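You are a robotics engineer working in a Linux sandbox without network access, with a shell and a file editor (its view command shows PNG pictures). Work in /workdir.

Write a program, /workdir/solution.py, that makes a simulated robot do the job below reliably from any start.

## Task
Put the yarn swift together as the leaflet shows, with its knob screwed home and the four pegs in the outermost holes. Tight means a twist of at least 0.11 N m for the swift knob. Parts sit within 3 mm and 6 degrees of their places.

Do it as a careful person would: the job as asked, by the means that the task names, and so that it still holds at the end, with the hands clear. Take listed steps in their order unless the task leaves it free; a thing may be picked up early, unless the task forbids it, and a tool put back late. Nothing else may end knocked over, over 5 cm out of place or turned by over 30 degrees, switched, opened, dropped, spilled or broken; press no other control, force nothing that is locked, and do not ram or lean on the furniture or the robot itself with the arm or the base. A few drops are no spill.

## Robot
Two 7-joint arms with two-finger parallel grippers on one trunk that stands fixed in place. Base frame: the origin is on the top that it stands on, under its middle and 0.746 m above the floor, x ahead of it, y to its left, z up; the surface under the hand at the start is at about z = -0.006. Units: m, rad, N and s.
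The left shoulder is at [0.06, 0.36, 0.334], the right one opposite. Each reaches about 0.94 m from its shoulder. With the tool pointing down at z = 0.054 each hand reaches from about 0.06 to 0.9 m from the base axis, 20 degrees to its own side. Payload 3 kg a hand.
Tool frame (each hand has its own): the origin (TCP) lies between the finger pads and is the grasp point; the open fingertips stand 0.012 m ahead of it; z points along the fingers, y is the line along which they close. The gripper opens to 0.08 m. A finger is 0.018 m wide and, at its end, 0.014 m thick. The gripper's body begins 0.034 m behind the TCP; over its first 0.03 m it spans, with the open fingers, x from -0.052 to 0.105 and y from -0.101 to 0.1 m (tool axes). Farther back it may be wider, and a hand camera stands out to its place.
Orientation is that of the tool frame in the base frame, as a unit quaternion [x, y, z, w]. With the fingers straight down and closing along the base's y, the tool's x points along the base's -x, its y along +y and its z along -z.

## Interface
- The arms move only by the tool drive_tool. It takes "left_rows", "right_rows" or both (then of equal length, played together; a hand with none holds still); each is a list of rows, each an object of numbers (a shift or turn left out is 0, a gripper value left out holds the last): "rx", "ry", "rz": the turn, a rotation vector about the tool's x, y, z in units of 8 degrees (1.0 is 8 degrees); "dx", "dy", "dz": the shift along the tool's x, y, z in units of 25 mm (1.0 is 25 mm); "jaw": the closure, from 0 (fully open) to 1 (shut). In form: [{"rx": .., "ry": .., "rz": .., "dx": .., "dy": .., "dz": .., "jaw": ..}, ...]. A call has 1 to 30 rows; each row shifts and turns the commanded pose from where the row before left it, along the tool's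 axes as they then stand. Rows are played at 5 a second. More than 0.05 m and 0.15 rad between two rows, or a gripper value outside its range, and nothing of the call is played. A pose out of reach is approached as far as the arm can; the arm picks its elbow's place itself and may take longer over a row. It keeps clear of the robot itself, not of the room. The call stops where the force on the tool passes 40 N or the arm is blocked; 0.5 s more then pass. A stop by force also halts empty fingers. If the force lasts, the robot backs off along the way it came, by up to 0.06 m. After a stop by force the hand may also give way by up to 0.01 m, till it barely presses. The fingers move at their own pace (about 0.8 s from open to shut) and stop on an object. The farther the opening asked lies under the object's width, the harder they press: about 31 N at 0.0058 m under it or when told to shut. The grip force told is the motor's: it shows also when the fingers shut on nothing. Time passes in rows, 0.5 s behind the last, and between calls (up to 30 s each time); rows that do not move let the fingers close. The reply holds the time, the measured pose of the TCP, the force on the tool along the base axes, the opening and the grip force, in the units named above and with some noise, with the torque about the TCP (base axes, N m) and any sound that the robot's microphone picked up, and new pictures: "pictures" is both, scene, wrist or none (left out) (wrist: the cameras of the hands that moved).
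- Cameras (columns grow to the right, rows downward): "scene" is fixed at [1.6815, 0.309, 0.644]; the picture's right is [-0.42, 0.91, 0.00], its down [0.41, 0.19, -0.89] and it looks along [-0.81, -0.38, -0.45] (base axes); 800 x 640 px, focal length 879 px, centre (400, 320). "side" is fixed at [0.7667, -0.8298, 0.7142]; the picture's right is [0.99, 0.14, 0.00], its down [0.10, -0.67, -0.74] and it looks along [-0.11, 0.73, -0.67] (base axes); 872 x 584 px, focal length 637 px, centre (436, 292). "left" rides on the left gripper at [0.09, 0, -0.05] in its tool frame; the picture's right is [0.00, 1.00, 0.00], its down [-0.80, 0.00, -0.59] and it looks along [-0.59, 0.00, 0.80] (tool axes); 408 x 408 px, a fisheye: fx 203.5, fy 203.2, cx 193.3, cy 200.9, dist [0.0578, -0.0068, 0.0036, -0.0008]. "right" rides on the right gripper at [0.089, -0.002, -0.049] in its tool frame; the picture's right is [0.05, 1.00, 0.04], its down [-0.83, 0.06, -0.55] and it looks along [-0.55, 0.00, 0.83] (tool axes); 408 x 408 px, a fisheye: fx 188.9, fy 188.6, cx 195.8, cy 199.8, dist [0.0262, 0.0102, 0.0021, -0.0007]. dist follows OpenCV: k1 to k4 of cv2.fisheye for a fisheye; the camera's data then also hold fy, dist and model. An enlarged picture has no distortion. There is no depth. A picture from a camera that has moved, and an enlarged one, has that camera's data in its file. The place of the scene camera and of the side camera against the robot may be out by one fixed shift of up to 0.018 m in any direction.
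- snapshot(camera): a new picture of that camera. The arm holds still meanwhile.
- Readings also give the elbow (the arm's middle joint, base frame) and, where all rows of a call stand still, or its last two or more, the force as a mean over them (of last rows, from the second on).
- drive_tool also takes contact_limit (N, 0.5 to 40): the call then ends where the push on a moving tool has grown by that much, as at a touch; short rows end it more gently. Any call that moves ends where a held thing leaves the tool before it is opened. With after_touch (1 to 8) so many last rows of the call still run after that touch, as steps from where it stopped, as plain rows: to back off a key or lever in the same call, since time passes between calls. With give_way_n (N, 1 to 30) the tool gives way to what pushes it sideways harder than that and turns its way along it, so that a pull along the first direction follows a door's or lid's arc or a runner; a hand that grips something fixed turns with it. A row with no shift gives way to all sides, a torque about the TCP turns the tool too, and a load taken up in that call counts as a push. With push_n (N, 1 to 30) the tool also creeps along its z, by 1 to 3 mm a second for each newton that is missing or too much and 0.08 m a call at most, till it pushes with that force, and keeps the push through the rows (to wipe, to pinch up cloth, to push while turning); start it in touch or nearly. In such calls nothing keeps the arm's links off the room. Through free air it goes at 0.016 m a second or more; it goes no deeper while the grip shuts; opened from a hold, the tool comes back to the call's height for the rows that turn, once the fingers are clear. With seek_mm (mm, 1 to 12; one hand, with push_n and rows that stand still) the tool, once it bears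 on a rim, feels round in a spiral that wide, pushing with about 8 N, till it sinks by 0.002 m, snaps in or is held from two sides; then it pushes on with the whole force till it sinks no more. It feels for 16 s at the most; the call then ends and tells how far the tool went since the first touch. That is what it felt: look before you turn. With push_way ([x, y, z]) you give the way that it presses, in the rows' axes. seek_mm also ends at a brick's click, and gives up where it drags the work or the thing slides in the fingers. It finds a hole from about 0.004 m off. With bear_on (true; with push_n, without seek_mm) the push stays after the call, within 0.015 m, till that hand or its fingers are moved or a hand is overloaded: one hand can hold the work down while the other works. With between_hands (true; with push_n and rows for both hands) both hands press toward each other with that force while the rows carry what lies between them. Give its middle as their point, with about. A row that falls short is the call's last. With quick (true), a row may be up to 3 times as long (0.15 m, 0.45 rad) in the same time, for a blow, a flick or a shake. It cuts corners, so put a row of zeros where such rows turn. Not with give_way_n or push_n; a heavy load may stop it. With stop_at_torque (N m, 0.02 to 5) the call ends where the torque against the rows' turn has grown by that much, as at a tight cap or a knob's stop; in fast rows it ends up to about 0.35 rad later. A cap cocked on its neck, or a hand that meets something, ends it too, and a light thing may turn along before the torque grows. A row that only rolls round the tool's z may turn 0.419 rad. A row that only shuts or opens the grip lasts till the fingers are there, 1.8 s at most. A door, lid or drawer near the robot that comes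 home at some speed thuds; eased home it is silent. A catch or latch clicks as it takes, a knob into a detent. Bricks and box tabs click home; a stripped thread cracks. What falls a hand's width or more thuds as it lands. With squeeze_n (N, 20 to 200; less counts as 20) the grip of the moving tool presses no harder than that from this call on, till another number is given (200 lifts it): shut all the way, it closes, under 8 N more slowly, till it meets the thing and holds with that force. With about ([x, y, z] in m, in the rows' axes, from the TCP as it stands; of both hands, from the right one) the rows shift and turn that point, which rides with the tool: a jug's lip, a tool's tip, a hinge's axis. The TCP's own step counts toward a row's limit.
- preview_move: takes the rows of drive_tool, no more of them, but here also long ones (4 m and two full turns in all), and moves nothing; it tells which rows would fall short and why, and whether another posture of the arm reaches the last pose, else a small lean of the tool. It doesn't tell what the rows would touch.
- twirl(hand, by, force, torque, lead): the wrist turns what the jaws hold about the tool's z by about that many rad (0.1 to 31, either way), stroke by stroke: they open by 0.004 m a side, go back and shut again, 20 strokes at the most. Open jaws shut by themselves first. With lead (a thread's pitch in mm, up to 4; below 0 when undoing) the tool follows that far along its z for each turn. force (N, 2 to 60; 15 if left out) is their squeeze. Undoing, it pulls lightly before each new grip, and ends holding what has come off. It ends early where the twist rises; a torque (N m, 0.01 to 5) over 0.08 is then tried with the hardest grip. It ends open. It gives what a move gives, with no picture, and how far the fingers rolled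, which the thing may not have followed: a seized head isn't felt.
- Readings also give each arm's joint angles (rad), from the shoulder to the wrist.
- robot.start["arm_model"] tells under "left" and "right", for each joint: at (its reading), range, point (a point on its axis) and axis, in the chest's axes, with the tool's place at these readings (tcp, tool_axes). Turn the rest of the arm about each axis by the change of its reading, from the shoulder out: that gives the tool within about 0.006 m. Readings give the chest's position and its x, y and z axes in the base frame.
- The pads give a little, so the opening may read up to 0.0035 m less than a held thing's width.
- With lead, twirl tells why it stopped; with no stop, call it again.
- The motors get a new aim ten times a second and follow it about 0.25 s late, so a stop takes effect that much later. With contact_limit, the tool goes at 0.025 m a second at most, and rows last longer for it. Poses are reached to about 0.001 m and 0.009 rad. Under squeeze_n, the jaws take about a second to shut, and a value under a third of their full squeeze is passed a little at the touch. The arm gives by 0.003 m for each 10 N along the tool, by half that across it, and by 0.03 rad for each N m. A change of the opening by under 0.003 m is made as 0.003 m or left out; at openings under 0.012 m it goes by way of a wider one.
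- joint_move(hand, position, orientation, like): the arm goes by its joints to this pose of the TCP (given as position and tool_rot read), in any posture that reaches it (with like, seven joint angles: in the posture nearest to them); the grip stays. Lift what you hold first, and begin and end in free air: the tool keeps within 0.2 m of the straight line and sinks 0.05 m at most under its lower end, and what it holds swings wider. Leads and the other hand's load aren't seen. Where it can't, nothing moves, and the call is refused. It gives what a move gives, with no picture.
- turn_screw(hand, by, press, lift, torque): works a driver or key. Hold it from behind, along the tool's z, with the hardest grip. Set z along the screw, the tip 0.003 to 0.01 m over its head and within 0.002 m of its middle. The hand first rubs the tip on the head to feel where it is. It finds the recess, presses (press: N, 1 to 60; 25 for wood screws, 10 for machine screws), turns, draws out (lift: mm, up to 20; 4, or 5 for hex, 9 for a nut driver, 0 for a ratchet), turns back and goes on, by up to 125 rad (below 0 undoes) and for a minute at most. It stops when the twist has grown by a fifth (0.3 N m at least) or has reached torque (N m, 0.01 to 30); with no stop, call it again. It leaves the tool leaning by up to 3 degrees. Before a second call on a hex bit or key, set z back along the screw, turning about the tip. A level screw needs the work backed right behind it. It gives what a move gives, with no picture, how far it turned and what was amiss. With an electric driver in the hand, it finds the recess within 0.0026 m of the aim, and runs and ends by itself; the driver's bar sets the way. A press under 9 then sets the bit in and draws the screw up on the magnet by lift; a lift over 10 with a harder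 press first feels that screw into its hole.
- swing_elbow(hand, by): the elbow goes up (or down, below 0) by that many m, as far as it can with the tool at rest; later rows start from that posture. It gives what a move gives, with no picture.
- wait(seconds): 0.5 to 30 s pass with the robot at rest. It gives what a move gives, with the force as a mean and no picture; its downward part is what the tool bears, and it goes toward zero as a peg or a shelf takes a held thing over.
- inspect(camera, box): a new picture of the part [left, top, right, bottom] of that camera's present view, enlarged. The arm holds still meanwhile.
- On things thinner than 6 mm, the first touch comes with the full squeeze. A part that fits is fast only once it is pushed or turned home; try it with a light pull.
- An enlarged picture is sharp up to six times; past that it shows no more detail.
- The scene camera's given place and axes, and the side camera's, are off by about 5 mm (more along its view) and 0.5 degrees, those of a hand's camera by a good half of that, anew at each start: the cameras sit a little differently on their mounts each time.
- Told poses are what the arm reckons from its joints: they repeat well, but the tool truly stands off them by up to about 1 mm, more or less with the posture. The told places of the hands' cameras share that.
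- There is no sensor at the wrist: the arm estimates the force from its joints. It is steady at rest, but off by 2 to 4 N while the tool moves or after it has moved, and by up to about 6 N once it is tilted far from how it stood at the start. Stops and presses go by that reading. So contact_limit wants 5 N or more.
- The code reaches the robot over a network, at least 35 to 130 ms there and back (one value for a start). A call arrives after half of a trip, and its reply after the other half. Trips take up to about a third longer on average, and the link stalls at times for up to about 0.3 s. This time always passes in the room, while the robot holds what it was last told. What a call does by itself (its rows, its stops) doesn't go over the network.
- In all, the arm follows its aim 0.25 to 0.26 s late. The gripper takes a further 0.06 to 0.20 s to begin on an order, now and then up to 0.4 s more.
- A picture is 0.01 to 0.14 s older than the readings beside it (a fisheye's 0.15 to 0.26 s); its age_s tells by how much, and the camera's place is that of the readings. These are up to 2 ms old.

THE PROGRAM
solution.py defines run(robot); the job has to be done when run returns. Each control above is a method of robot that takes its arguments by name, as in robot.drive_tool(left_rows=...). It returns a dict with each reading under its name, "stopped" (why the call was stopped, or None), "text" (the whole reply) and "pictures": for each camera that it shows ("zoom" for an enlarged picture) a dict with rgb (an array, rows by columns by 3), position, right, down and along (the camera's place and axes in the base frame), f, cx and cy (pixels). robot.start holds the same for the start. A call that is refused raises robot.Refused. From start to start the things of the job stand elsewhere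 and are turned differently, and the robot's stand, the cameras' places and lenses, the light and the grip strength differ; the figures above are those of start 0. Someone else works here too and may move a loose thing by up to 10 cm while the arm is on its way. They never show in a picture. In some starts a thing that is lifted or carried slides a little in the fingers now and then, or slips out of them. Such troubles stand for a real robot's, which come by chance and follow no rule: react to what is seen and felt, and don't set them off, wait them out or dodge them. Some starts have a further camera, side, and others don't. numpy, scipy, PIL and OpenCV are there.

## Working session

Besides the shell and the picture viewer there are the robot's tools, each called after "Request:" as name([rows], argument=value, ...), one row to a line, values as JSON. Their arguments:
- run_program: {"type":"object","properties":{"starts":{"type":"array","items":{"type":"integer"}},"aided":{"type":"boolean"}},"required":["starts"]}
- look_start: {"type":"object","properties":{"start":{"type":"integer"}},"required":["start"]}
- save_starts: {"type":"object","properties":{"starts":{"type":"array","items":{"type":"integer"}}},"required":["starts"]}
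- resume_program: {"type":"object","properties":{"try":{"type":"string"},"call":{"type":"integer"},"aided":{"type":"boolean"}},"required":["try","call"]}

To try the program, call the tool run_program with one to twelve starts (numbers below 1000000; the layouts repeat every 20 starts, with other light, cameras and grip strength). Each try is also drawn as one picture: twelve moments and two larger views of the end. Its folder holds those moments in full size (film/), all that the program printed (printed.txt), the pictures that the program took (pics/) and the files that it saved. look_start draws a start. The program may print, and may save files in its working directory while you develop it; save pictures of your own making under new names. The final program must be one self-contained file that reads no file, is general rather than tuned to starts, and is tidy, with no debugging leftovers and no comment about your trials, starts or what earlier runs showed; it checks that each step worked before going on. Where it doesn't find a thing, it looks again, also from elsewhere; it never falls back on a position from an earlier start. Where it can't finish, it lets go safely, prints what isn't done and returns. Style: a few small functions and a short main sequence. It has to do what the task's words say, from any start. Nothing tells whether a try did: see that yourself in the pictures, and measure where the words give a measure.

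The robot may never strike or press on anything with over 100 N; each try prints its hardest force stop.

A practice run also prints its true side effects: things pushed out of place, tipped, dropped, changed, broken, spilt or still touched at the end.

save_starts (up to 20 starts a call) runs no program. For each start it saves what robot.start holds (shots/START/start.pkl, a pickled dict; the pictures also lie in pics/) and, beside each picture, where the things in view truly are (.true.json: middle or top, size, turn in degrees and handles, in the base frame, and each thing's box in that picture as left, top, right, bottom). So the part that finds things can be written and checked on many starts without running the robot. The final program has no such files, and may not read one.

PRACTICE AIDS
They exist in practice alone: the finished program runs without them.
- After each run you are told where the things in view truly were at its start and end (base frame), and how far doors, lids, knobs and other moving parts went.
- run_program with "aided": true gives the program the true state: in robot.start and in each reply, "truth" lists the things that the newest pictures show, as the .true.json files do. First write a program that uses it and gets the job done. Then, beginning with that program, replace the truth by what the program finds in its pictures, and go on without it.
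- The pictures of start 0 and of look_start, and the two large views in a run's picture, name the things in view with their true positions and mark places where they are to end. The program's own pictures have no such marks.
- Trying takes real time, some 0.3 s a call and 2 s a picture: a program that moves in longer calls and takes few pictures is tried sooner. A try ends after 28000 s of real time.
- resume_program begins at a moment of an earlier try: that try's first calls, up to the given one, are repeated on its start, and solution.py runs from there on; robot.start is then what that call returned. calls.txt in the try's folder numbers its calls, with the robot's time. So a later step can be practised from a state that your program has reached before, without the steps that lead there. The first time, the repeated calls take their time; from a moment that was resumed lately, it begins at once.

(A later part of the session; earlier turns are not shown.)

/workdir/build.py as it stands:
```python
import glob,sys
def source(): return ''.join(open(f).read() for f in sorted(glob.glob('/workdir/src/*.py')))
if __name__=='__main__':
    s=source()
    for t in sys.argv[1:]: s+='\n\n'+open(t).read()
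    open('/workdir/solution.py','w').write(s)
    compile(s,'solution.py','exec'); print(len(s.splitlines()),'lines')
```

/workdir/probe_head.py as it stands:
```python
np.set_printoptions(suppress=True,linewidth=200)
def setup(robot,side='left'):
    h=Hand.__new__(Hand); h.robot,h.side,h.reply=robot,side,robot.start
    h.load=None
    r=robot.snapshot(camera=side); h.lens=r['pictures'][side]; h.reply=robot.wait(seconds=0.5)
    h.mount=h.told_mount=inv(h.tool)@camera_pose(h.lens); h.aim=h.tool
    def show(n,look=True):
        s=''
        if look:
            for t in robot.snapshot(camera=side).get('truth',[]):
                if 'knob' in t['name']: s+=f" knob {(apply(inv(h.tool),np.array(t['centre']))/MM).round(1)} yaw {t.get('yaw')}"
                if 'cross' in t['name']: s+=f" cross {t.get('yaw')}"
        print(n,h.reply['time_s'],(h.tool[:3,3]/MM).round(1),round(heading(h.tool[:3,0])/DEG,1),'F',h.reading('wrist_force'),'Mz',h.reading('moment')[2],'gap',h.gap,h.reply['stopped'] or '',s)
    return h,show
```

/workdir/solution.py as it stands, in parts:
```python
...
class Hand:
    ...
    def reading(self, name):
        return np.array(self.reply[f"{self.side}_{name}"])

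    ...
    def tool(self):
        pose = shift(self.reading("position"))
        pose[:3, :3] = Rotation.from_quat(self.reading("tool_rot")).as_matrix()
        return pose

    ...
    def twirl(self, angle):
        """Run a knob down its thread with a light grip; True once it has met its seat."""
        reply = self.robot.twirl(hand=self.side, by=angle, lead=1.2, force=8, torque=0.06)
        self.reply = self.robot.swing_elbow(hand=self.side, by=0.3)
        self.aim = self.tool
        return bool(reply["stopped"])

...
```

```bash
cd /workdir && cat src/20_parts.py
```

```text
# ---------------------------------------------------------------- the kit (mm at full size)

# period: the turn about z that leaves it alike (0: round); marks: (x, z, radius) of the
# spots that are enlarged to measure it; width and grips: the width between the fingers and
# the (x, z, cost) of grasp points; seat: its height in the swift; ledges: the heights above its
# seat at which it meets the spindle, a lap or a hole.
Kind = namedtuple("Kind", "name shape period marks width grips seat ledges",
                  defaults=(2 * np.pi, (), 0, (), 0, ()))
USUAL_SIZE = 0.965
BEVEL = 0.08
SPINDLE_TOP = 101.4
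THREAD_END = 89.5
KNOB_HOME = 91.5
OUTER_HOLE = 150


def lapped_bar(length, width, height, notch_up):
    """The three boxes of a bar with a half lap in its middle."""
    end, side, top, lap = length / 2 - BEVEL, width / 2 - BEVEL, height - BEVEL, width / 2 + 0.65
    low, high = (0, height / 2 - 0.25) if notch_up else (height / 2 + 0.25, top)
    return [((-end, -side, 0), (-lap, side, top)), ((lap, -side, 0), (end, side, top)),
            ((-lap, -side, low), (lap, side, high))]


def bar_grips(places, height):
    return [(side * x, height + 3 * high, (x / 80) ** 2 + 1.5 * high)
            for x in places for side in (-1, 1) for high in (0, 1)]


def spindle_ledges(underside):
    """How far above its seat a hole with its mouth at that height meets the thread's two ends."""
    return [SPINDLE_TOP - underside, THREAD_END - underside]


def swift_arm(name, notch_up):
    spans = [(x, 0, 18) for x in (-OUTER_HOLE, -110, 110, OUTER_HOLE)]
    spans.append((0, 0, 8.8) if notch_up else (0, 9.2, 18))
    holes = [(x, z, 4.8, facing) for x, low, high in spans for z, facing in ((high, 1), (low, -1))]
    return Kind(name, Shape(lapped_bar(330, 30, 18, notch_up), holes=holes), np.pi,
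                marks=[(0, 12, 36), (-125, 12, 48), (125, 12, 48)],
                width=30, grips=bar_grips((32, 50, 70, 90, 130), 15.5),
                seat=64, ledges=spindle_ledges(64) if notch_up else spindle_ledges(73) + [9])


FOOT = Kind("spindle foot",
            Shape(lapped_bar(220, 36, 24, True),
                  profile=[(4, 12), (4, SPINDLE_TOP - 1.8), (3, SPINDLE_TOP)]),
            period=np.pi, marks=[(0, 96, 16), (0, 20, 100)])
CROSS = Kind("cross foot",
             Shape(lapped_bar(220, 36, 24, False), holes=[(0, 24, 4.75, 1), (0, 12.2, 4.75, -1)]),
             period=np.pi, marks=[(0, 18, 38), (-95, 18, 38), (95, 18, 38)],
             width=36, grips=bar_grips((30, 64, 70, 85), 19),
             seat=0, ledges=spindle_ledges(12) + [24, 12])
SPACER = Kind("spacer",
              Shape(profile=[(20, 0), (20, 10), (15, 14), (15, 26), (20, 30), (20, 40)],
                    holes=[(0, 40, 4.5, 1), (0, 0, 4.5, -1)]),
              period=0, marks=[(0, 22, 32)], width=40, grips=[(0, 43, 0), (0, 35, 1), (0, 20, 4)],
              seat=24, ledges=spindle_ledges(24))
LOWER_ARM = swift_arm("lower arm", True)
UPPER_ARM = swift_arm("upper arm", False)
RING = Kind("ring", Shape(profile=[(16, 0), (16, 8)], holes=[(0, 8, 4.5, 1), (0, 0, 4.5, -1)]),
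            period=0, marks=[(0, 4, 24)], width=32, grips=[(0, 14.5, 0), (0, 16, 1.5)],
            seat=82, ledges=spindle_ledges(82))
KNOB = Kind("knob",
            Shape(profile=[(12, 0), (12, 4), (17, 7), (17, 16), (16, 20), (3, 22.5)],
                  holes=[(0, 0, 4.2, -1)], sides=12, crease=12 * DEG),
            period=30 * DEG, marks=[(0, 12, 27)], width=33, grips=[(0, 18, 0), (0, 21, 1.5)],
            seat=SPINDLE_TOP - 1.7)
PEG = Kind("peg",
           Shape(profile=[(3, 0), (4.4, 2.4), (4.4, 16), (8, 16), (8, 20), (7, 24), (7, 82),
                          (9, 87), (9, 93), (5, 98)]),
           period=0, marks=[(0, 52, 56), (0, 14, 22)],
           width=14, grips=[(0, 68, 0), (0, 60, 0.5), (0, 74, 1), (0, 35, 3)], seat=66, ledges=[16])
RACK = Kind("peg rack", Shape([((-92.5, -15, 0), (92.5, 15, 18))]), np.pi)
BOARD = Kind("board", Shape([((-400, -160, -8), (400, 160, 0))]))
LEAFLET = Kind("leaflet", Shape([((-210, 0, 3), (210, 3, 302))]))
LEAFLET_LEAN = 30 * DEG
RACK_ON_BOARD = np.array([267.5, 115, 0])
STACK = (FOOT, CROSS, SPACER, LOWER_ARM, UPPER_ARM, RING, KNOB)
ARMS = (LOWER_ARM, UPPER_ARM)
BARS = (FOOT, CROSS, *ARMS)


# ---------------------------------------------------------------- the hand (mm, tool frame)

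CAMERA_BOXES = [((25, -25, -95), (120, 25, -36)), ((30, -12, -115), (90, 12, -62))]


def hand_boxes(gap):
    """The hand without its camera, with the fingers that far apart."""
    y = gap / MM / 2
    finger = np.array([((-9, y, -7), (9, y + 14, 12)), ((-11, y + 4, -22), (11, y + 21, -7)),
                       ((-11, y + 10, -36), (11, y + 27, -22))])
    body = [((-25, -101, -60), (25, 101, -35)), ((-32, -104, -115), (32, 104, -60)),
            ((-52, -18, -88), (-25, 18, -42)), ((-70, -50, -150), (50, 85, -115)),
            ((-50, -50, -290), (50, 50, -150))]
    return np.concatenate([finger, np.sort(finger * [1, -1, 1], axis=1), body])


def pad_edges():
    """The edges of the black pads of the open fingers, as their camera sees them."""
    near_top, near_end, far_top = np.array([(9, 49.4, -5.2), (9, 49.4, 10.05), (-8.6, 48, -5.2)])
    lines = [(near_top, near_end)] + [(c, c - 7 * Y) for c in (near_top, near_end, far_top)]
    for (start, end), mirror in itertools.product(lines, ([1, 1, 1], [1, -1, 1])):
        yield line_edges(start * mirror, end * mirror, X, 14)[2:-2]


PADS = Kind("finger pads", Shape(lines=pad_edges()))
```

```bash
cd /workdir && cat > probe_tw.py <<'E'
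def run(robot):
    side='left' if robot.start['left_finger_gap']<0.05 and robot.start['left_position'][2]<0.2 else 'right'
    h,show=setup(robot,side)
    print(side, h.reading('joint angles'), h.tool.round(4))
    def truth():
        for t in robot.snapshot(camera=side).get('truth',[]):
            if 'knob' in t['name'] or 'ring' in t['name'] or 'foot' in t['name']: print('   ',{k:v for k,v in t.items() if k not in('box',)})
    show('start'); truth()
    r=robot.twirl(hand=side, by=7, lead=1.2, force=8, torque=0.06); h.reply=r
    print(r['text']); show('after'); truth()
    robot.inspect(camera=side,box=[120,120,290,290])
    r=robot.swing_elbow(hand=side, by=0.3); h.reply=r; print(r['text'][-300:]); show('elbow'); truth()
    robot.inspect(camera=side,box=[120,120,290,290])
E
python build.py probe_head.py probe_tw.py; tail -3 solution.py
```

```text
2017 lines
    robot.inspect(camera=side,box=[120,120,290,290])
    r=robot.swing_elbow(hand=side, by=0.3); h.reply=r; print(r['text'][-300:]); show('elbow'); truth()
    robot.inspect(camera=side,box=[120,120,290,290])
```

Request:
resume_program(try="053_start808", call=368, aided=true)

```text
start 808: the program ran to its end; ended at 539 s after 12 calls; force stops 0; side effects: the hand isn't clear of swift arm1; picture: runs/054_start808/film.png
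truly, at the start (base frame, m): cross foot middle [0.332, -0.103, 0.012], turned 23.0 degrees; turned spacer middle [0.307, -0.31, 0.02], turned -101.0 degrees; swift arm middle [0.644, -0.207, 0.009], turned -127.0 degrees; swift arm middle [0.776, 0.043, 0.009], turned -136.0 degrees; nylon ring middle [0.508, -0.275, 0.004], turned 47.0 degrees; skein peg middle [0.604, 0.156, 0.051], turned -77.0 degrees; skein peg middle [0.616, 0.21, 0.049], turned 148.0 degrees; skein peg middle [0.662, 0.223, 0.051], turned -139.0 degrees; skein peg middle [0.666, 0.265, 0.049], turned 152.0 degrees; swift knob middle [0.726, 0.082, 0.012], turned 147.0 degrees; yarn swift leaflet middle [0.301, 0.182, 0.125], turned 44.0 degrees; spindle foot middle [0.537, -0.046, 0.05], turned 50.0 degrees; green project board middle [0.563, -0.068, 0.005], turned 50.0 degrees
truly, at the end (base frame, m): cross foot middle [0.537, -0.046, 0.012], turned -41.0 degrees; turned spacer middle [0.537, -0.046, 0.044], turned 18.0 degrees; swift arm middle [0.536, -0.046, 0.072], turned -131.0 degrees; swift arm middle [0.536, -0.046, 0.072], turned -41.0 degrees; nylon ring middle [0.536, -0.046, 0.085], turned -163.0 degrees; skein peg middle [0.604, 0.155, 0.051], turned -77.0 degrees; skein peg middle [0.616, 0.21, 0.049], turned 148.0 degrees; skein peg middle [0.662, 0.223, 0.051], turned -139.0 degrees; skein peg middle [0.666, 0.265, 0.049], turned 152.0 degrees; swift knob middle [0.536, -0.046, 0.107], turned 145.0 degrees; spindle foot middle [0.536, -0.046, 0.05], turned 49.0 degrees; green project board middle [0.563, -0.068, 0.005], turned 50.0 degrees; yarn swift leaflet middle [0.301, 0.182, 0.125], turned 44.0 degrees
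 -0.0462, 0.1111]
left_tool_rot: [0.935, 0.354, 0.002, -0.004]
left_wrist_force: [1.9, 2.4, 1.2]
left_mean force: [1.84, 1.83, 1.24]
left_moment: [-0.27, 0.26, 0.09]
left_finger_gap: 0.0493
left_grasp_force: 0.0
left_joint angles: [0.326, 0.578, 0.4, 1.911, -0.342, 0.721, -1.489]
left_elbow: [0.274, 0.2539, 0.5571]
right_position: [0.3702, -0.5397, 0.3796]
right_tool_rot: [-0.002, 1.0, 0.001, 0.0]
right_wrist_force: [2.4, 0.3, 0.3]
right_mean force: [2.27, 0.14, 0.36]
right_moment: [-0.17, 0.24, -0.04]
right_finger_gap: 0.0413
right_grasp_force: 0.0
right_joint angles: [-0.522, -0.628, -0.003, 2.541, -0.002, 1.229, -0.527]
right_elbow: [-0.043, -0.301, 0.6381]
chest position: [-0.0, 0.0, 0.3339]
chest axes: [[1.0, 0.0, 0.0], [0.0, 1.0, 0.0], [0.0, 0.0, 1.0]]
fingers rolled: 6.964
strokes: 10
after 537.5 [536.  -46.2 111.1] 41.5 F [1.9 2.4 1.2] Mz 0.09 gap 0.0493   cross -41.0 knob [ 0.1 -0.1  4.1] yaw 145.0
    {'name': 'cross foot', 'centre': [0.537, -0.046, 0.012], 'size': [0.217, 0.036, 0.024], 'yaw': -41.0, 'tilt': 0, 'foot_top_z': [0.0, 0.024]}
    {'name': 'nylon ring', 'centre': [0.536, -0.046, 0.085], 'size': [0.032, 0.03, 0.008], 'yaw': -163.0, 'tilt': 0, 'foot_top_z': [0.081, 0.089]}
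    {'name': 'swift knob', 'centre': [0.536, -0.046, 0.107], 'size': [0.034, 0.034, 0.023], 'yaw': 145.0, 'tilt': 0, 'foot_top_z': [0.096, 0.119]}
    {'name': 'spindle foot', 'centre': [0.536, -0.046, 0.05], 'size': [0.217, 0.036, 0.1], 'yaw': 49.0, 'tilt': 0, 'foot_top_z': [0.0, 0.1]}
0.3]
right_moment: [-0.16, 0.24, -0.05]
right_finger_gap: 0.0413
right_grasp_force: 0.1
right_joint angles: [-0.522, -0.628, -0.003, 2.541, -0.002, 1.229, -0.527]
right_elbow: [-0.043, -0.301, 0.6381]
chest position: [-0.0, 0.0, 0.3339]
chest axes: [[1.0, 0.0, 0.0], [0.0, 1.0, 0.0], [0.0, 0.0, 1.0]]
elbow 538.9 [536.1 -45.8 111.6] 41.6 F [1.9 0.9 0.4] Mz 0.05 gap 0.0493   cross -41.0 knob [-0.2  0.1  4.6] yaw 145.0
    {'name': 'cross foot', 'centre': [0.537, -0.046, 0.012], 'size': [0.217, 0.036, 0.024], 'yaw': -41.0, 'tilt': 0, 'foot_top_z': [0.0, 0.024]}
    {'name': 'nylon ring', 'centre': [0.536, -0.046, 0.085], 'size': [0.032, 0.03, 0.008], 'yaw': -163.0, 'tilt': 0, 'foot_top_z': [0.081, 0.089]}
    {'name': 'swift knob', 'centre': [0.536, -0.046, 0.107], 'size': [0.034, 0.034, 0.023], 'yaw': 145.0, 'tilt': 0, 'foot_top_z': [0.096, 0.119]}
    {'name': 'spindle foot', 'centre': [0.536, -0.046, 0.05], 'size': [0.217, 0.036, 0.1], 'yaw': 49.0, 'tilt': 0, 'foot_top_z': [0.0, 0.1]}
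```

```bash
cd /workdir && python build.py && head -24 runs/054_start808/printed.txt | cut -c1-260; cat src/70_plan.py
```

```text
1986 lines
left [ 0.716  0.529 -0.01   1.922  0.01   0.695 -1.056] [[ 0.1831  0.9831 -0.0028  0.5365]
 [ 0.9831 -0.1831  0.0003 -0.047 ]
 [-0.0003 -0.0028 -1.      0.1146]
 [ 0.      0.      0.      1.    ]]
start 467.5 [536.5 -47.  114.6] 79.4 F [0.9 0.9 0.4] Mz -0.02 gap 0.0318   cross -40.0 knob [ 0.9 -0.7  4.6] yaw -176.0
    {'name': 'cross foot', 'centre': [0.537, -0.046, 0.012], 'size': [0.217, 0.036, 0.024], 'yaw': -40.0, 'tilt': 0, 'foot_top_z': [0.0, 0.024]}
    {'name': 'nylon ring', 'centre': [0.536, -0.047, 0.085], 'size': [0.032, 0.03, 0.008], 'yaw': -163.0, 'tilt': 0, 'foot_top_z': [0.081, 0.089]}
    {'name': 'swift knob', 'centre': [0.536, -0.046, 0.11], 'size': [0.034, 0.034, 0.023], 'yaw': -176.0, 'tilt': 0, 'foot_top_z': [0.098, 0.121]}
    {'name': 'spindle foot', 'centre': [0.536, -0.046, 0.05], 'size': [0.217, 0.036, 0.1], 'yaw': 50.0, 'tilt': 0, 'foot_top_z': [0.0, 0.1]}
time_s: 537.5
left_position: [0.536, -0.0462, 0.1111]
left_tool_rot: [0.935, 0.354, 0.002, -0.004]
left_wrist_force: [1.9, 2.4, 1.2]
left_mean force: [1.84, 1.83, 1.24]
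left_moment: [-0.27, 0.26, 0.09]
left_finger_gap: 0.0493
left_grasp_force: 0.0
left_joint angles: [0.326, 0.578, 0.4, 1.911, -0.342, 0.721, -1.489]
left_elbow: [0.274, 0.2539, 0.5571]
right_position: [0.3702, -0.5397, 0.3796]
right_tool_rot: [-0.002, 1.0, 0.001, 0.0]
right_wrist_force: [2.4, 0.3, 0.3]
right_mean force: [2.27, 0.14, 0.36]
right_moment: [-0.17, 0.24, -0.04]


# ---------------------------------------------------------------- choosing a grasp

Plan = namedtuple("Plan", "cost hand grip")
NO_PLAN = Plan(np.inf, None, None)
Seat = namedtuple("Seat", "place anchor ledges", defaults=(None, ()))
STANDOFF = 0.07
HOVER = 0.035


def seat_of(bench, kind, hole=0):
    """Where a part belongs: its pose in the frame of the part that it is placed by, and the
    heights above that at which it may catch."""
    foot, size = bench.swift[0], bench.board.scale * MM
    ledges = [height * size for height in kind.ledges]
    across = turn((kind in (CROSS, UPPER_ARM)) * np.pi / 2 * Z)
    arms = bench.mounted(*ARMS)
    if kind is PEG and len(arms) == 2:
        place = np.array([OUTER_HOLE * (-1) ** (hole // 2), 0, PEG.seat - LOWER_ARM.seat])
        return Seat(shift(place * size), arms[hole % 2], ledges)
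    if kind is UPPER_ARM and arms:
        return Seat(across, arms[0], ledges)
    return Seat(shift(kind.seat * size * Z) @ across, foot, ledges)


def pose_of(seat):
    return seat.anchor.pose @ seat.place if seat.anchor else seat.place


def open_seats(bench, kind):
    """The seat for a kind of part; for a peg the empty holes, the farthest from the rack first."""
    seats = [seat_of(bench, kind, hole) for hole in range(4 if kind is PEG else 1)]
    seats.sort(key=lambda seat: -distance(pose_of(seat), bench.loose(RACK)[0].pose))
    return [seat for seat in seats
            if all(distance(peg.pose, pose_of(seat)) > 0.06 for peg in bench.mounted(PEG))]


def hover_height(seat):
    return max(seat.ledges, default=0) + HOVER


def jaw_gap(part):
    return (part.kind.width * part.scale + 13) * MM


def is_fallen(part):
    return part.kind not in BARS and part.axes[2, 2] < 0.8


def grasp_frames(part, floor):
    """Upright frames at a part's grasp points, in its own frame, each with its cost."""
    for x, z, cost in part.kind.grips:
        if not is_fallen(part):
            yield shift(np.array([x, 0, z]) * part.scale * MM), cost
            continue
        point = part.point([x, 0, z])
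        point[2] = max(point[2], floor(point) + 16.5 * MM)
        along = inv(part.pose) @ shift(point) @ turn(heading(part.axes[:, 2]) * Z)
        for yaw in range(0, 360, 90 if part.kind is SPACER else 180):
            yield along @ turn(yaw * DEG * Z), cost


def holds(part, floor):
    """Tool poses on a part, in its frame, each with what speaks against it; the best first."""
    boxes = np.concatenate([hand_boxes(jaw_gap(part)), CAMERA_BOXES])
    options, pitches = [], np.arange(-60, 61, 7.5)
    for (frame, cost), pitch in itertools.product(grasp_frames(part, floor), pitches):
        hold = frame @ turn(pitch * DEG * Y) @ POINT_DOWN
        if box_distance(part.at(inv(hold)).cloud / MM, boxes).min() > 2:
            options.append((cost + (pitch / 30) ** 2, hold))
    return sorted(options, key=lambda option: option[0])


def suits_mounting(part, hold):
    """A part has to be held from above, near its middle, and the knob along its axis."""
    return hold[2, 2] < -np.cos((3 if part.kind is KNOB else 65) * DEG) and abs(hold[0, 3]) < 0.11


def approach_cost(hand, tool, gap, rise, obstacles, limit):
    """How tight it is to bring the hand straight down to a pose; infinite above the limit."""
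    tools = [shift(height * Z) @ tool for height in np.linspace(0, rise, 4)]
    room = np.inf
    for pose in tools:
        room = min(room, obstacles.hand_room(pose, gap)) if hand.arm.may_reach(pose) else 0
        if room < 1.2 * MM or 12 * MM / (room + 3 * MM) > limit:
            return np.inf
    postures = [hand.arm.solve(pose) for pose in (tools[0], tools[-1])]
    if (any(joints is None for joints in postures)
            or obstacles.arm_room(hand.arm, postures[0]) < 0.015):
        return np.inf
    twist = abs(postures[0][6] - hand.arm.limits[6].mean())
    strain = 0.1 / (min(map(hand.arm.room, postures)) + 0.04) + 0.05 * twist
    return 12 * MM / (room + 3 * MM) + strain + sum(is_like(tool, pose) for pose in hand.mishaps)


def best_spin(hand, part, hold, rise, obstacles, limit):
    """Among the turns that leave a part alike, the one that suits a hold best, and its cost."""
    best, period = (np.inf, np.eye(4)), part.kind.period or 15 * DEG
    for angle in np.arange(0, 2 * np.pi - 1e-6, period):
        spin = turn(angle * Z)
        cost = approach_cost(hand, part.pose @ spin @ hold, jaw_gap(part), rise, obstacles, limit)
        if cost < limit:
            best, limit = (cost, spin), cost
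    return best


def plan_transfer(hands, part, seat, obstacles, limit=12.0):
    """The best way to take a part so that it can be lowered into a seat, or NO_PLAN."""
    def placing(hand, hold, limit):
        if seat.anchor and not suits_mounting(part, hold):
            return np.inf
        return best_spin(hand, seated, hold, hover_height(seat), obstacles, limit)[0]

    best, seated = NO_PLAN, part.at(pose_of(seat))
    for hand in hands:
        if hand.load is part:
            return Plan(0, hand, hand.grip) if placing(hand, hand.grip, limit) < limit else NO_PLAN
    if obstacles.covers(part):
        return NO_PLAN
    for (cost, hold), hand in itertools.product(holds(part, obstacles.floor), hands):
        if cost > limit - 0.6:
            break
        taking, spin = best_spin(hand, part, hold, STANDOFF, obstacles, limit - cost - 0.3)
        cost += taking
        if cost < limit and (total := cost + placing(hand, hold, limit - cost)) < limit:
            best, limit = Plan(total, hand, spin @ hold), total
    return best


def best_plan(bench, part, seat):
    return plan_transfer(bench.hands, part, seat, bench.obstacles(part))


def taker(bench, part, things):
    """A hand that could pick a part up from among those things, or None."""
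    return plan_transfer(bench.hands, part, Seat(part.pose), Obstacles(bench.board, things)).hand


def moved_swift(bench, offset, angle):
    """The parts of the swift as they would be with it shifted and its arms turned."""
    turning = shift(offset) @ turn_about(bench.swift[0].centre, angle * Z)
    return [part.at((turning if part.kind in (*ARMS, PEG) else shift(offset)) @ part.pose)
            for part in bench.swift]


def bar_to_move_by(bench, offset, angle):
    """A mounted bar by which the swift can be moved so, with its place afterwards; or None."""
    handles = bench.mounted(*ARMS) or bench.mounted(CROSS) * (not angle)
    for bar, moved in zip(bench.swift, moved_swift(bench, offset, angle)):
        seat = Seat(moved.pose)
        if bar in handles and best_plan(bench, bar, seat) is not NO_PLAN:
            return bar, seat
    return None


def way_to_uncover(bench, part):
    """The least shift of the swift and turn of its arms that lets a hand at a part, or None."""
    def room(offset, angle):
        clouds = [other.cloud for other in moved_swift(bench, offset, angle)]
        clouds += [other.cloud + offset for other in parts_to_come(bench, RING)]
        return around.tree.query(np.vstack(clouds))[0].min()

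    around, rest = bench.obstacles(*bench.swift), bench.others(part, *bench.swift)
    moves = itertools.product(np.arange(-4, 5) * 45, (-80, -40, 0, 40), (-45, -22, 0, 22, 45))
    for along, across, degrees in sorted(moves, key=norm)[1:]:
        offset, angle = bench.board.axes @ [along, across, 0] * MM, degrees * DEG
        if (np.all(abs(bench.board.local(bench.swift[0].centre + offset))[:2] < [290, 55])
                and all(room(share * offset, share * angle) > min(0.012, 0.5 * room(0 * offset, 0))
                        for share in (1, 0.75, 0.5, 0.25))
                and taker(bench, part, rest + moved_swift(bench, offset, angle))
                and bar_to_move_by(bench, offset, angle)):
            return offset, angle
    return None


def crowd_round(bench, part):
    """The fewest loose parts that can and have to be moved to let a hand at a part."""
    movable = [other for other in bench.loose(*STACK) + bench.loose(PEG)
               if other is not part and taker(bench, other, bench.others(other))]
    crowds = (crowd for count in (1, 2) for crowd in itertools.combinations(movable, count))
    return next((crowd for crowd in crowds if taker(bench, part, bench.others(part, *crowd))), ())


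def parts_to_come(bench, kind):
    """The parts that are still to be mounted before one of this kind, as they will sit."""
    earlier = itertools.takewhile(lambda other: other is not kind, STACK[len(bench.swift):])
    return [Part(other, pose_of(seat_of(bench, other)), bench.board.scale) for other in earlier]


def is_handy(bench, part, pose):
    """Whether a part at that pose is out of the swift's way and can be mounted in its turn."""
    to_come = parts_to_come(bench, part.kind)
    gone = bench.loose(*(other.kind for other in to_come))
    obstacles = Obstacles(bench.board, bench.others(part, *gone) + to_come)
    if min(Obstacles(bench.board, to_come).lift_rooms(part.at(pose))) < 6 * MM:
        return False
    return any(plan_transfer(bench.hands, part.at(pose), seat, obstacles, 7.0) is not NO_PLAN
               for seat in open_seats(bench, part.kind))


def free_spots(bench, part, hand):
    """Poses in which a part could lie on the board, the roomiest and easiest for a hand first."""
    crowd = Obstacles(bench.board, bench.others(part) + parts_to_come(bench, RING))
    lying = resting(part.kind, 89 * DEG * (part.kind is PEG), part.scale).pose
    period = 360 if is_fallen(part) or part.kind is PEG else 180 if part.kind in BARS else 30
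    spots = []
    for along, across, yaw in np.mgrid[-320:321:40, -112:113:28, 0:period:30].reshape(3, -1).T:
        place = shift((along * X + across * Y) * MM) @ turn(yaw * DEG * Z)
        spot = part.at(bench.board.pose @ place @ lying)
        room = crowd.part_room(spot.at(above(spot.pose, 3 * MM)))
        if room > 0.015 and np.mean(crowd.floor(spot.cloud) < bench.board.pose[2, 3] - MM) < 0.2:
            strain = (norm((spot.centre - hand.shoulder)[:2]) - 0.52) ** 2 + RANDOM.uniform(0, 0.01)
            spots.append((strain - min(crowd.lift_rooms(spot)), spot.pose))
    return [pose for _, pose in sorted(spots, key=lambda spot: spot[0])]


def spot_aside(bench, part, hand):
    """A free spot that a part can be moved to and mounted from, or None.

    A fallen knob or spacer that cannot be stood up is let go leaning, to topple upright,
    or else is laid so that this can be done next.
    """
    def leaning(pose, degrees):
        return pose @ resting(part.kind, degrees * DEG, part.scale).pose

    def can_move(thing, pose):
        return plan_transfer(bench.hands, thing, Seat(pose), obstacles) is not NO_PLAN

    spots, obstacles = free_spots(bench, part, hand)[:90], bench.obstacles(part)
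    for lean in (0, 30, 90, 110) if is_fallen(part) and part.kind is not PEG else (0,):
        for pose in spots:
            if (can_move(part, leaning(pose, lean)) and is_handy(bench, part, pose)
                    and (lean != 90 or can_move(part.at(leaning(pose, 90)), leaning(pose, 30)))):
                return Seat(leaning(pose, lean))
    return None
```

```bash
cd /workdir && cat src/60_search.py src/65_look.py
```

```text
# ---------------------------------------------------------------- searching

def level_grid(frame, half, cell):
    """Points in the xy plane of a frame, to the given distances from its origin."""
    grid = np.mgrid[-half[0]:half[0]:cell, -half[1]:half[1]:cell, 0:1]
    return apply(frame, np.moveaxis(grid, 0, -1)[:, :, 0])


def find_board(view, frame):
    """The green board, as far as its colour tells, in the plane of a frame."""
    grid = level_grid(frame, (0.7, 0.7), 4 * MM)
    colours, inside = view.colours(grid)
    greenness = np.log(colours + 10) @ [-0.75, 1, -0.25]
    green = inside & (greenness > np.percentile(greenness[inside], [25, 96]).mean())
    green = ndimage.binary_opening(green, iterations=2)
    patches = ndimage.label(ndimage.binary_dilation(green, iterations=6))[0]
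    points = grid[green & (patches == np.bincount(patches[green], minlength=1).argmax())]
    middle, (length, width), angle = cv2.minAreaRect(points[:, :2].astype(np.float32))
    yaw = wrap((angle + 90 * (length < width)) * DEG, np.pi)
    return Part(BOARD, shift([*middle, frame[2, 3]]) @ turn(yaw * Z), USUAL_SIZE)


def find_leaflet(board, views):
    """The leaflet: the best fit among the places round the board where a panel is paler
    than the table along its lower edge and its sides."""
    model = Part(LEAFLET, shift(-8 * MM * Z) @ turn(-LEAFLET_LEAN * X))
    paths = (np.array([(x, 0, 200), (x, 0, z), (0, 0, z), (-x, 0, z), (-x, 0, 200)])
             for x, z in ((192, 20), (228, -16)))
    rims = [model.point(np.vstack(np.linspace(path[:-1], path[1:], 6))) for path in paths]

    def paleness(places):
        axes = Rotation.from_rotvec(-places[:, 2:] * Z).as_matrix()
        origins = (places * [1, 1, 0] + board.pose[:3, 3])[:, None]
        total = 0
        for view in views:
            (paper, seen), (table, also) = (view.colours(rim @ axes + origins) for rim in rims)
            bluer = np.log((paper + 10) / (table + 10)) @ [-1, 0, 1]
            total = total + (seen * also * bluer.clip(-0.1, 0.1)).sum(1)
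        return total

    fits = []
    for sector in np.arange(0, 2 * np.pi, 0.5):
        grid = np.mgrid[0.24:0.55:0.02, sector:sector + 0.5:0.06, -0.9:0.9:0.1]
        out, bearing, yaw = grid.reshape(3, -1)
        places = np.c_[-out * np.sin(bearing), out * np.cos(bearing), bearing + yaw]
        x, y, yaw = places[paleness(places).argmax()]
        guess = model.at(shift(board.pose[:3, 3] + [x, y, 0]) @ turn(yaw * Z) @ model.pose)
        fits += [fit(guess, views, (), np.array([12, 12, 2]) * MM, np.array([0.5, 2, 3]) * DEG)
                 for _ in range(2)]
    return best_fit(fits)


def edge_field(views, grid):
    """The edges that the views agree on in a level grid, as strength * exp(2i * direction)."""
    field, count = np.zeros(grid.shape[:2], np.complex64), 0.3
    for view in views:
        colours, inside = view.colours(grid)
        levels = np.log(colours + 25)
        tensor = ((cv2.Sobel(levels, -1, 1, 0) - 1j * cv2.Sobel(levels, -1, 0, 1)) ** 2).sum(-1)
        field, count = field + inside * tensor / (abs(tensor) + 0.15), count + inside
    field = field / count.astype(np.float32)
    return ndimage.gaussian_filter(field, 0.7) - ndimage.gaussian_filter(field, 6)


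def level_edges(model):
    """Points and directions of the nearly level edges that a model shows from above."""
    seen = model.outline(100 * Z)
    tangents = model.shape.tangents[seen] @ model.axes.T
    level = abs(tangents[:, 2]) < 0.4
    return model.point(model.shape.points[seen[level]]), tangents[level]


def match_maps(model, views, grid, cell, yaws):
    """For each yaw, how well the model's level edges match the views at each place of a grid."""
    points, tangents = level_edges(model)
    size = [fft.next_fast_len(n) for n in grid.shape[:2]]
    layer = np.round((points[:, 2] - np.median(points[:, 2])) / 0.025)
    layers = [layer == number for number in np.unique(layer)]
    spectra = [fft.fft2(edge_field(views, grid + np.median(points[among, 2]) * Z), size)
               for among in layers]
    for yaw in yaws:
        spin, total = turn(yaw * Z), 0
        cells = np.round(apply(spin, points)[:, :2] / cell).astype(int) % size
        directions = (apply(spin, tangents) @ [1, 1j, 0]) ** 2
        for among, spectrum in zip(layers, spectra):
            template = np.zeros(size, np.complex64)
            template[tuple(cells[among].T)] = directions[among]
            total = total + spectrum * fft.fft2(template).conj()
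        yield fft.ifft2(total).real


def likely_places(model, views, frame, half, count):
    """Where, turned about the vertical, a model best matches the views.

    The model is posed relative to the frame; so many copies are given in the base frame.
    """
    cell = max(1.8, model.shape.size / 110) * MM
    period = model.kind.period + 1e-6 if abs(model.pose[2, 2]) > 0.99 else 2 * np.pi
    yaws = np.arange(0, period, 3 * cell / MM / model.shape.size)
    grid, best, best_yaw = level_grid(frame, half, cell), -np.inf, 0.0
    for yaw, score in zip(yaws, match_maps(model, views, grid, cell, yaws)):
        best, best_yaw = np.maximum(best, score), np.where(score > best, yaw, best_yaw)
    peaks = np.argwhere(best == ndimage.maximum_filter(best, 9))
    peaks = peaks[np.argsort(-best[tuple(peaks.T)])[:count]]
    places = (shift([*(peak * cell - half), 0]) @ turn(best_yaw[tuple(peak)] * Z) for peak in peaks)
    return [model.at(frame @ place @ model.pose) for place in places]


def resting(kind, roll, scale):
    """A part rolled onto one of its sides, lying at the origin."""
    part = Part(kind, turn(roll * X), scale)
    return part.at(shift(-np.r_[part.centre[:2], part.cloud[:, 2].min()]) @ part.pose)


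def coincide(first, second):
    """Whether much of either part lies within the bounds of the other."""
    def share(part, other):
        points, (low, high) = other.local(part.cloud), other.shape.bounds
        return ((points > low - 2) & (points < high + 2)).all(1).mean()

    return max(share(first, second), share(second, first)) > 0.4


def search(models, views, known, frame, half=(0.6, 0.34)):
    """Fits of models that rest somewhere in the plane of a frame and are no known thing;
    the best first, and one to a place."""
    def is_new(part, things):
        return not any(coincide(part, thing) for thing in things)

    fits = [fit(guess, views, known, turns=turns * DEG)
            for model in models
            for guess in likely_places(model, views, frame, half, 24 if model.kind is PEG else 8)
            if is_new(guess, known) for turns in (3, 10)]
    distinct = []
    for found in sorted(fits, key=lambda found: -found.support):
        if is_new(found.part, known + [other.part for other in distinct]):
            distinct.append(found)
    return distinct


# ---------------------------------------------------------------- keeping track of things

SLIDE = np.array([3, 3, 0.5]) * MM
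SPIN = np.array([0.1, 0.1, 4]) * DEG
TWIRLED = np.array([1, 1, 15]) * DEG
ROLLS = {"spacer": (90,), "ring": (90,), "knob": (55, 90, 170), "peg": (89,)}


def measure(bench, part, views, shifts=3 * MM, turns=5 * DEG):
    """Correct a part's pose by pictures; False if it is not about where it was."""
    found = best_fit(fit(part, views, bench.others(part), share * shifts, share * turns)
                     for share in (0.4, 1, 1, 2))
    is_there = found.support > (0.52 if part.kind is FOOT else 0.61)
    if is_there:
        part.pose = found.part.pose
    return is_there


def is_seen(bench, part, views):
    return fit(part, views, bench.others(part), 1.5 * MM, 1.5 * DEG).support > 0.45


def lay_down(bench, part, views):
    """Take a loose part to lie flat if the pictures agree, and never below the floor."""
    floor = bench.obstacles().floor
    level = part.at(turn_about(part.centre, swing(part.axes[:, 2], Z)) @ part.pose)
    level.pose = above(level.pose, (floor(level.cloud) - level.cloud[:, 2]).max())
    flat = fit(level, views, bench.others(part), SLIDE, SPIN)
    if flat.support > fit(part, views, bench.others(part), MM, DEG).support - 0.04:
        part.pose = flat.part.pose
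    part.pose = above(part.pose, (floor(part.cloud) - part.cloud[:, 2]).max(initial=0))


def survey(bench, stations, height=0.38, spin=0.0):
    """Overlapping pictures of the board and its surroundings, and whole pictures."""
    tiles, wholes = [], []
    for hand, along in itertools.product(bench.empty_hands(), stations):
        point = apply(bench.board.pose, along * X)
        if hand is bench.nearest_hand(point) or norm((point - hand.shoulder)[:2]) < 0.86:
            go_to_view(bench, hand, point, height, spin)
            tiles += [hand.look(point + across * bench.board.axes[:, 1], 0.18)
                      for across in (-0.12, 0.12)]
            wholes.append(hand.look())
    return tiles, wholes


def calibrate_on_foot(bench, hand, foot):
    """Refine a camera's mount, and the kit's size and height, by views all round the foot."""
    views = []
    for spin in (-90 * DEG, 0, 90 * DEG):
        go_to_view(bench, hand, foot.point(SPINDLE_TOP * Z), 0.08, spin)
        views += hand.look_at(foot, 0.006)
    found = best_fit(fit(foot, views, bench.others(foot), stretch=0.02, mount=(0.4 * MM, 0.3 * DEG))
                     for _ in range(6))
    if found.support < 0.65:
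        raise Trouble("the spindle foot is not where it was")
    hand.mount = found.correction @ hand.mount
    foot.pose, foot.scale = found.part.pose, found.part.scale
    bench.board.pose[2, 3], bench.board.scale = foot.pose[2, 3], foot.scale


def find_workplace(bench, spin):
    """Find the board, the leaflet behind it and the spindle foot on it; the foot."""
    scene = bench.robot.snapshot(camera="scene")["pictures"]["scene"]
    bench.board = find_board(View(scene, camera_pose(scene), np.eye(4)), shift(0.65 * X))
    hand = bench.nearest_hand(bench.board.centre)
    go_to_view(bench, hand, bench.board.centre, 0.45, spin)
    bench.board = board = find_board(hand.look(), bench.board.pose)
    tiles, wholes = survey(bench, (-0.2, 0, 0.2), 0.38, spin)
    leaflet = find_leaflet(board, wholes)
    models = [resting(FOOT, 0, board.scale)]
    feet = [fit(found.part, tiles, stretch=0.02) for height in (-6 * MM, 6 * MM)
            for found in search(models, tiles, [], above(board.pose, height), (0.2, 0.17))[:2]]
    if leaflet.support < 0.55 or best_fit(feet).support < 0.4:
        raise Trouble("the leaflet or the spindle foot cannot be seen")
    if board.local(leaflet.part.centre)[1] < 0:
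        board.pose = board.pose @ turn(np.pi * Z)
    bench.things = [leaflet.part, best_fit(feet).part]
    return bench.things[-1]


def get_bearings(bench, spin):
    """Calibrate both hand cameras and find the work."""
    for hand in bench.hands:
        hand.drive(above(hand.aim, 0.4 - hand.aim[2, 3]) @ turn(spin * Z))
        hand.rest()
        if not hand.calibrate_on_pads():
            raise Trouble(f"the {hand.side} camera does not make out its fingers")
    foot = find_workplace(bench, spin)
    for hand in reversed(bench.hands):
        calibrate_on_foot(bench, hand, foot)
    bench.swift = [foot]


def locate_board(bench, views):
    """Fit the board's outline, and place the peg rack that is part of it."""
    board = best_fit(fit(bench.board, views, bench.things, reach * MM * (X + Y), 1.5 * DEG * Z)
                     for reach in (3, 6, 6, 12, 12)).part
    rack = Part(RACK, board.pose @ shift(RACK_ON_BOARD * board.scale * MM), board.scale)
    bench.board, bench.things = board, bench.others(*bench.loose(RACK)) + [rack]


def level_move(before, after, turning=True):
    """The move in the plane of the board that takes a part from one pose to another."""
    period = np.pi / 2 if before.kind in (CROSS, UPPER_ARM) else np.pi
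    yaw = turning * wrap(heading(after.axes[:, 0]) - heading(before.axes[:, 0]), period)
    return shift((after.centre - before.centre) * [1, 1, 0]) @ turn_about(before.centre, yaw * Z)


def locate_swift(bench, views):
    """Find the swift anew, by its topmost bar, if it is not where it was."""
    bar = bench.mounted(*BARS)[-1]
    if is_seen(bench, bar, views):
        return
    found = search([resting(bar.kind, 0, bar.scale)], views, bench.loose(LEAFLET, RACK),
                   above(bench.board.pose, bar.kind.seat * bar.scale * MM))
    if not found or found[0].support < 0.45:
        raise Trouble("the swift cannot be found")
    change = level_move(bar, found[0].part)
    for part in bench.swift:
        part.pose = change @ part.pose


def missing_kinds(bench):
    kinds = [CROSS, LOWER_ARM, UPPER_ARM, SPACER, RING, KNOB, PEG]
    known = [part.kind for part in bench.things]
    return [kind for kind in kinds for _ in range((4 if kind is PEG else 1) - known.count(kind))]


def is_convincing(found, views, least):
    """Whether a fit has that support, and not just because other things hide most of it."""
    return found.support > least and fit(found.part, views, (), MM, DEG).support > 0.25


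def find_upright(bench, kind, views):
    fits = search([resting(kind, 0, bench.board.scale)], views, bench.things, bench.board.pose)
    return next((found.part for found in fits if is_convincing(found, views, 0.56)), None)


def find_fallen(bench, kind, views):
    """Look closely at the places where a part may lie on any of its sides."""
    rolls = (0, *ROLLS.get(kind.name, (90, 180, 270)))
    models = [resting(kind, roll * DEG, bench.board.scale) for roll in rolls]
    for guess, *_ in search(models, views, bench.things, above(bench.board.pose, -3 * MM))[:3]:
        hand, size, close = bench.nearest_hand(guess.centre), guess.shape.size * MM, []
        for spin in (-35 * DEG, 35 * DEG):
            go_to_view(bench, hand, guess.centre, 0.2 + size / 3, spin)
            close.append(hand.look(guess.centre, size / 2 + 0.02))
        floor = shift([*guess.centre[:2], bench.obstacles().floor(guess.centre)])
        spun = [model.at(floor @ turn(yaw * DEG * Z) @ model.pose)
                for model in models for yaw in range(0, 360, 20)]
        found = best_fit([fit(part, close, bench.things, turns=10 * DEG) for part in [guess] + spun]
                         + search(models, close, bench.things, floor, (size, size)))
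        if is_convincing(found, close, 0.6):
            return found.part
    return None


def find_on_swift(bench, kind, _):
    """Look closely for a part that is due next, in its seat or caught above it."""
    for seat in open_seats(bench, kind) if kind is bench.due else ():
        centre = Part(kind, pose_of(seat)).centre
        hand = bench.nearest_hand(centre)
        go_to_view(bench, hand, centre, 0.17)
        measure_swift(bench, hand, landmark(bench, seat))
        guesses = [Part(kind, above(pose_of(seat), height), bench.board.scale)
                   for height in (0, *seat.ledges)]
        views = hand.look_at(guesses[0], 0.02)
        found = best_fit(fit(guess, views, bench.things, turns=turns)
                         for guess in guesses for turns in (SPIN, TWIRLED))
        if found.support > 0.65:
            return found.part
    return None


def take_stock(bench):
    """Look over the bench, from more sides if need be, until every part is accounted for."""
    views = []
    for height, spin in ((0.38, 0), (0.32, 50 * DEG), (0.32, -50 * DEG)):
        tiles, wholes = survey(bench, (-0.33, -0.11, 0.1, 0.3), height, spin)
        if not views:
            locate_board(bench, wholes)
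            locate_swift(bench, tiles)
            for part in bench.loose(*STACK, PEG) + bench.mounted(PEG):
                if not bench.holder(part) and not is_seen(bench, part, tiles):
                    bench.forget(part)
        views += tiles
        for find in (find_upright, find_on_swift, find_fallen):
            for kind in missing_kinds(bench):
                if part := find(bench, kind, views):
                    lay_down(bench, part, views)
                    bench.things.append(part)
        if not missing_kinds(bench):
            return
    raise Trouble(f"the {missing_kinds(bench)[0].name} cannot be found")
```

```bash
cd /workdir && cat > probe_tw.py <<'E'
def run(robot):
    print('\n'.join(l for l in robot.start['text'].split('\n') if not l.startswith(('right','chest'))))
    print(robot.start.keys())
    for _ in range(2):
        for t in robot.snapshot(camera='scene').get('truth',[]):
            if 'knob' in t['name']: print('   ',{k:v for k,v in t.items() if k not in('box',)})
        robot.inspect(camera='left',box=[100,100,310,310])
        robot.wait(seconds=2)
E
python build.py probe_tw.py; cat src/50_bench.py
```

```text
1996 lines


# ---------------------------------------------------------------- the bench and the ways over it

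CORNERS = np.array(list(itertools.product((0, 1), repeat=3)))
LIFT = 0.11


class Obstacles:
    """Things that the hands and their loads have to keep clear of."""

    def __init__(self, board, things):
        self.board = board
        self.cloud = np.vstack([board.pose[:3, 3] - Z] + [thing.cloud for thing in things])
        self.tree = KDTree(self.cloud)

    def floor(self, points):
        """The height of the board or of the table under each point."""
        beside = (abs(self.board.local(points)[..., :2]) > BOARD.shape.bounds[1, :2] + 3).any(-1)
        return self.board.pose[2, 3] + beside * BOARD.shape.bounds[0, 2] * self.board.scale * MM

    def room(self, pose, boxes):
        """How far boxes (mm) at a pose are from all things; zero if they reach the floor."""
        corners = apply(pose, MM * (boxes[:, :1] + CORNERS * (boxes[:, 1:] - boxes[:, :1])))
        if (corners[..., 2] < self.floor(corners) + 0.8 * MM).any():
            return 0.0
        points = apply(inv(pose), self.cloud) / MM
        near = ((points > boxes.min((0, 1)) - 60) & (points < boxes.max((0, 1)) + 60)).all(1)
        return box_distance(points[near], boxes).min(initial=60) * MM

    def hand_room(self, tool, gap):
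        return self.room(tool, np.concatenate([hand_boxes(gap), CAMERA_BOXES]))

    def part_room(self, part):
        return self.room(part.pose, part.shape.bounds[None] * part.scale)

    def lift_rooms(self, part):
        return [self.part_room(part.at(above(part.pose, height)))
                for height in np.arange(0.003, LIFT, 0.024)]

    def covers(self, part):
        """Whether a part that lies free would strike something when it is lifted."""
        rooms = self.lift_rooms(part)
        return rooms[0] > 0 and min(rooms) < min(3 * MM, 0.7 * rooms[0])

    def laden_room(self, hand, tool):
        load = [self.part_room(hand.load.at(tool @ inv(hand.grip)))] if hand.load else []
        return min([self.hand_room(tool, hand.gap)] + load)

    def arm_room(self, arm, joints):
        return self.tree.query(arm.skeleton(joints))[0].min() - 0.055


class Bench:
    """Both hands, and what is known of the things in front of them."""

    def __init__(self, robot):
        self.robot = robot
        self.hands = [Hand(robot, side) for side in ("right", "left")]
        self.board = Part(BOARD, np.eye(4))
        self.things, self.swift, self.tight = [], [], False

    @property
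    def due(self):
        """The kind of part that is to be mounted next."""
        return (*STACK[len(self.swift):], PEG)[0]

    def others(self, *parts):
        return [thing for thing in self.things if thing not in parts]

    def mounted(self, *kinds):
        return [part for part in self.swift if part.kind in kinds]

    def loose(self, *kinds):
        return [part for part in self.others(*self.swift) if part.kind in kinds]

    def next_parts(self):
        """What is held, or else the loose parts of the kind that is due."""
        return [hand.load for hand in self.hands if hand.load] or self.loose(self.due)

    def obstacles(self, *ignored):
        return Obstacles(self.board, self.others(*ignored))

    def holder(self, part):
        return next((hand for hand in self.hands if hand.load is part), None)

    def forget(self, part):
        self.things = self.others(part)
        self.swift = [other for other in self.swift if other is not part]

    def empty_hands(self):
        return [hand for hand in self.hands if not hand.load]

    def nearest_hand(self, point):
        return min(self.empty_hands(), key=lambda hand: norm(point - hand.shoulder))

    def travel(self, hand, goal):
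        """Bring a hand to a pose once the other has made way; shun that pose if this fails."""
        for other in self.hands:
            if other is not hand:
                self.park(other)
        try:
            self.fly(hand, goal)
        except Trouble:
            hand.mishaps += 3 * [goal]
            raise

    def park(self, hand):
        if norm(hand.aim[:3, 3] - hand.arm.parking) > 0.02:
            self.fly(hand, shift(hand.arm.parking) @ POINT_DOWN)

    def fly(self, hand, goal):
        """Go to a pose by the lowest of several ways that is clear."""
        obstacles = self.obstacles(hand.load)
        for height in (0, 0.17, 0.22, 0.27, 0.33, 0.39, 0.45):
            stops = [raised(hand, pose, height)
                     for pose in (hand.aim, goal) if pose[2, 3] < height - 0.02]
            if way_is_clear(hand, stops + [goal], obstacles):
                for stop in stops + [goal]:
                    hand.jump(stop)
                return
        raise Trouble(f"there is no clear way for the {hand.side} hand")


def raised(hand, pose, height):
    """The pose lifted to a height, and drawn in or turned until it is within reach."""
    pose = above(pose, height - pose[2, 3])
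    inward = unit((hand.shoulder - pose[:3, 3]) * [1, 1, 0])
    stops = (shift(inward * 0.02 * step) @ pose @ turn(spin * Z)
             for step in range(10) for spin in (0, 0.2, -0.2))
    return next((stop for stop in stops if hand.arm.solve(stop) is not None), pose)


def way_is_clear(hand, stops, obstacles):
    """Whether arm, hand and load keep their distance while the joints go through the stops."""
    def room(joints):
        return min(obstacles.laden_room(hand, hand.arm.forward(joints)[0]),
                   obstacles.arm_room(hand.arm, joints))

    postures = [hand.reading("joint angles")] + [hand.arm.solve(stop) for stop in stops]
    if any(joints is None for joints in postures):
        return False
    for start, end in zip(postures, postures[1:]):
        rooms = np.array([room(joints) for joints in
                          np.linspace(start, end, int(abs(end - start).max() / 0.05) + 4)])
        growth = 3 * MM * np.arange(len(rooms))
        needed = np.minimum(0.7 * rooms[0] + growth, 0.7 * rooms[-1] + growth[::-1])
        if (rooms < np.minimum(needed, 35 * MM)).any():
            return False
    return True


def go_to_view(bench, hand, point, height, spin=0.0):
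    """Bring a hand that high over a point, with its camera looking down at it on a slant."""
    facing = shift(point + height * Z) @ turn((heading(point - hand.shoulder) + spin) * Z)
    wanted = facing @ shift((0.07 - 0.4 * height) * X) @ POINT_DOWN
    outward = unit((point - hand.shoulder) * [1, 1, 0])
    obstacles = bench.obstacles(hand.load)
    for offset in sorted(np.arange(-0.3, 0.2, 0.02), key=abs):
        tool = shift(offset * outward) @ wanted
        if hand.arm.solve(tool) is not None and obstacles.laden_room(hand, tool) > 0.025:
            bench.travel(hand, tool)
            if not hand.load and hand.gap < 0.9 * OPEN:
                hand.set_gap(OPEN)
            return hand.rest()
    raise Trouble(f"the {hand.side} camera cannot get there")
```

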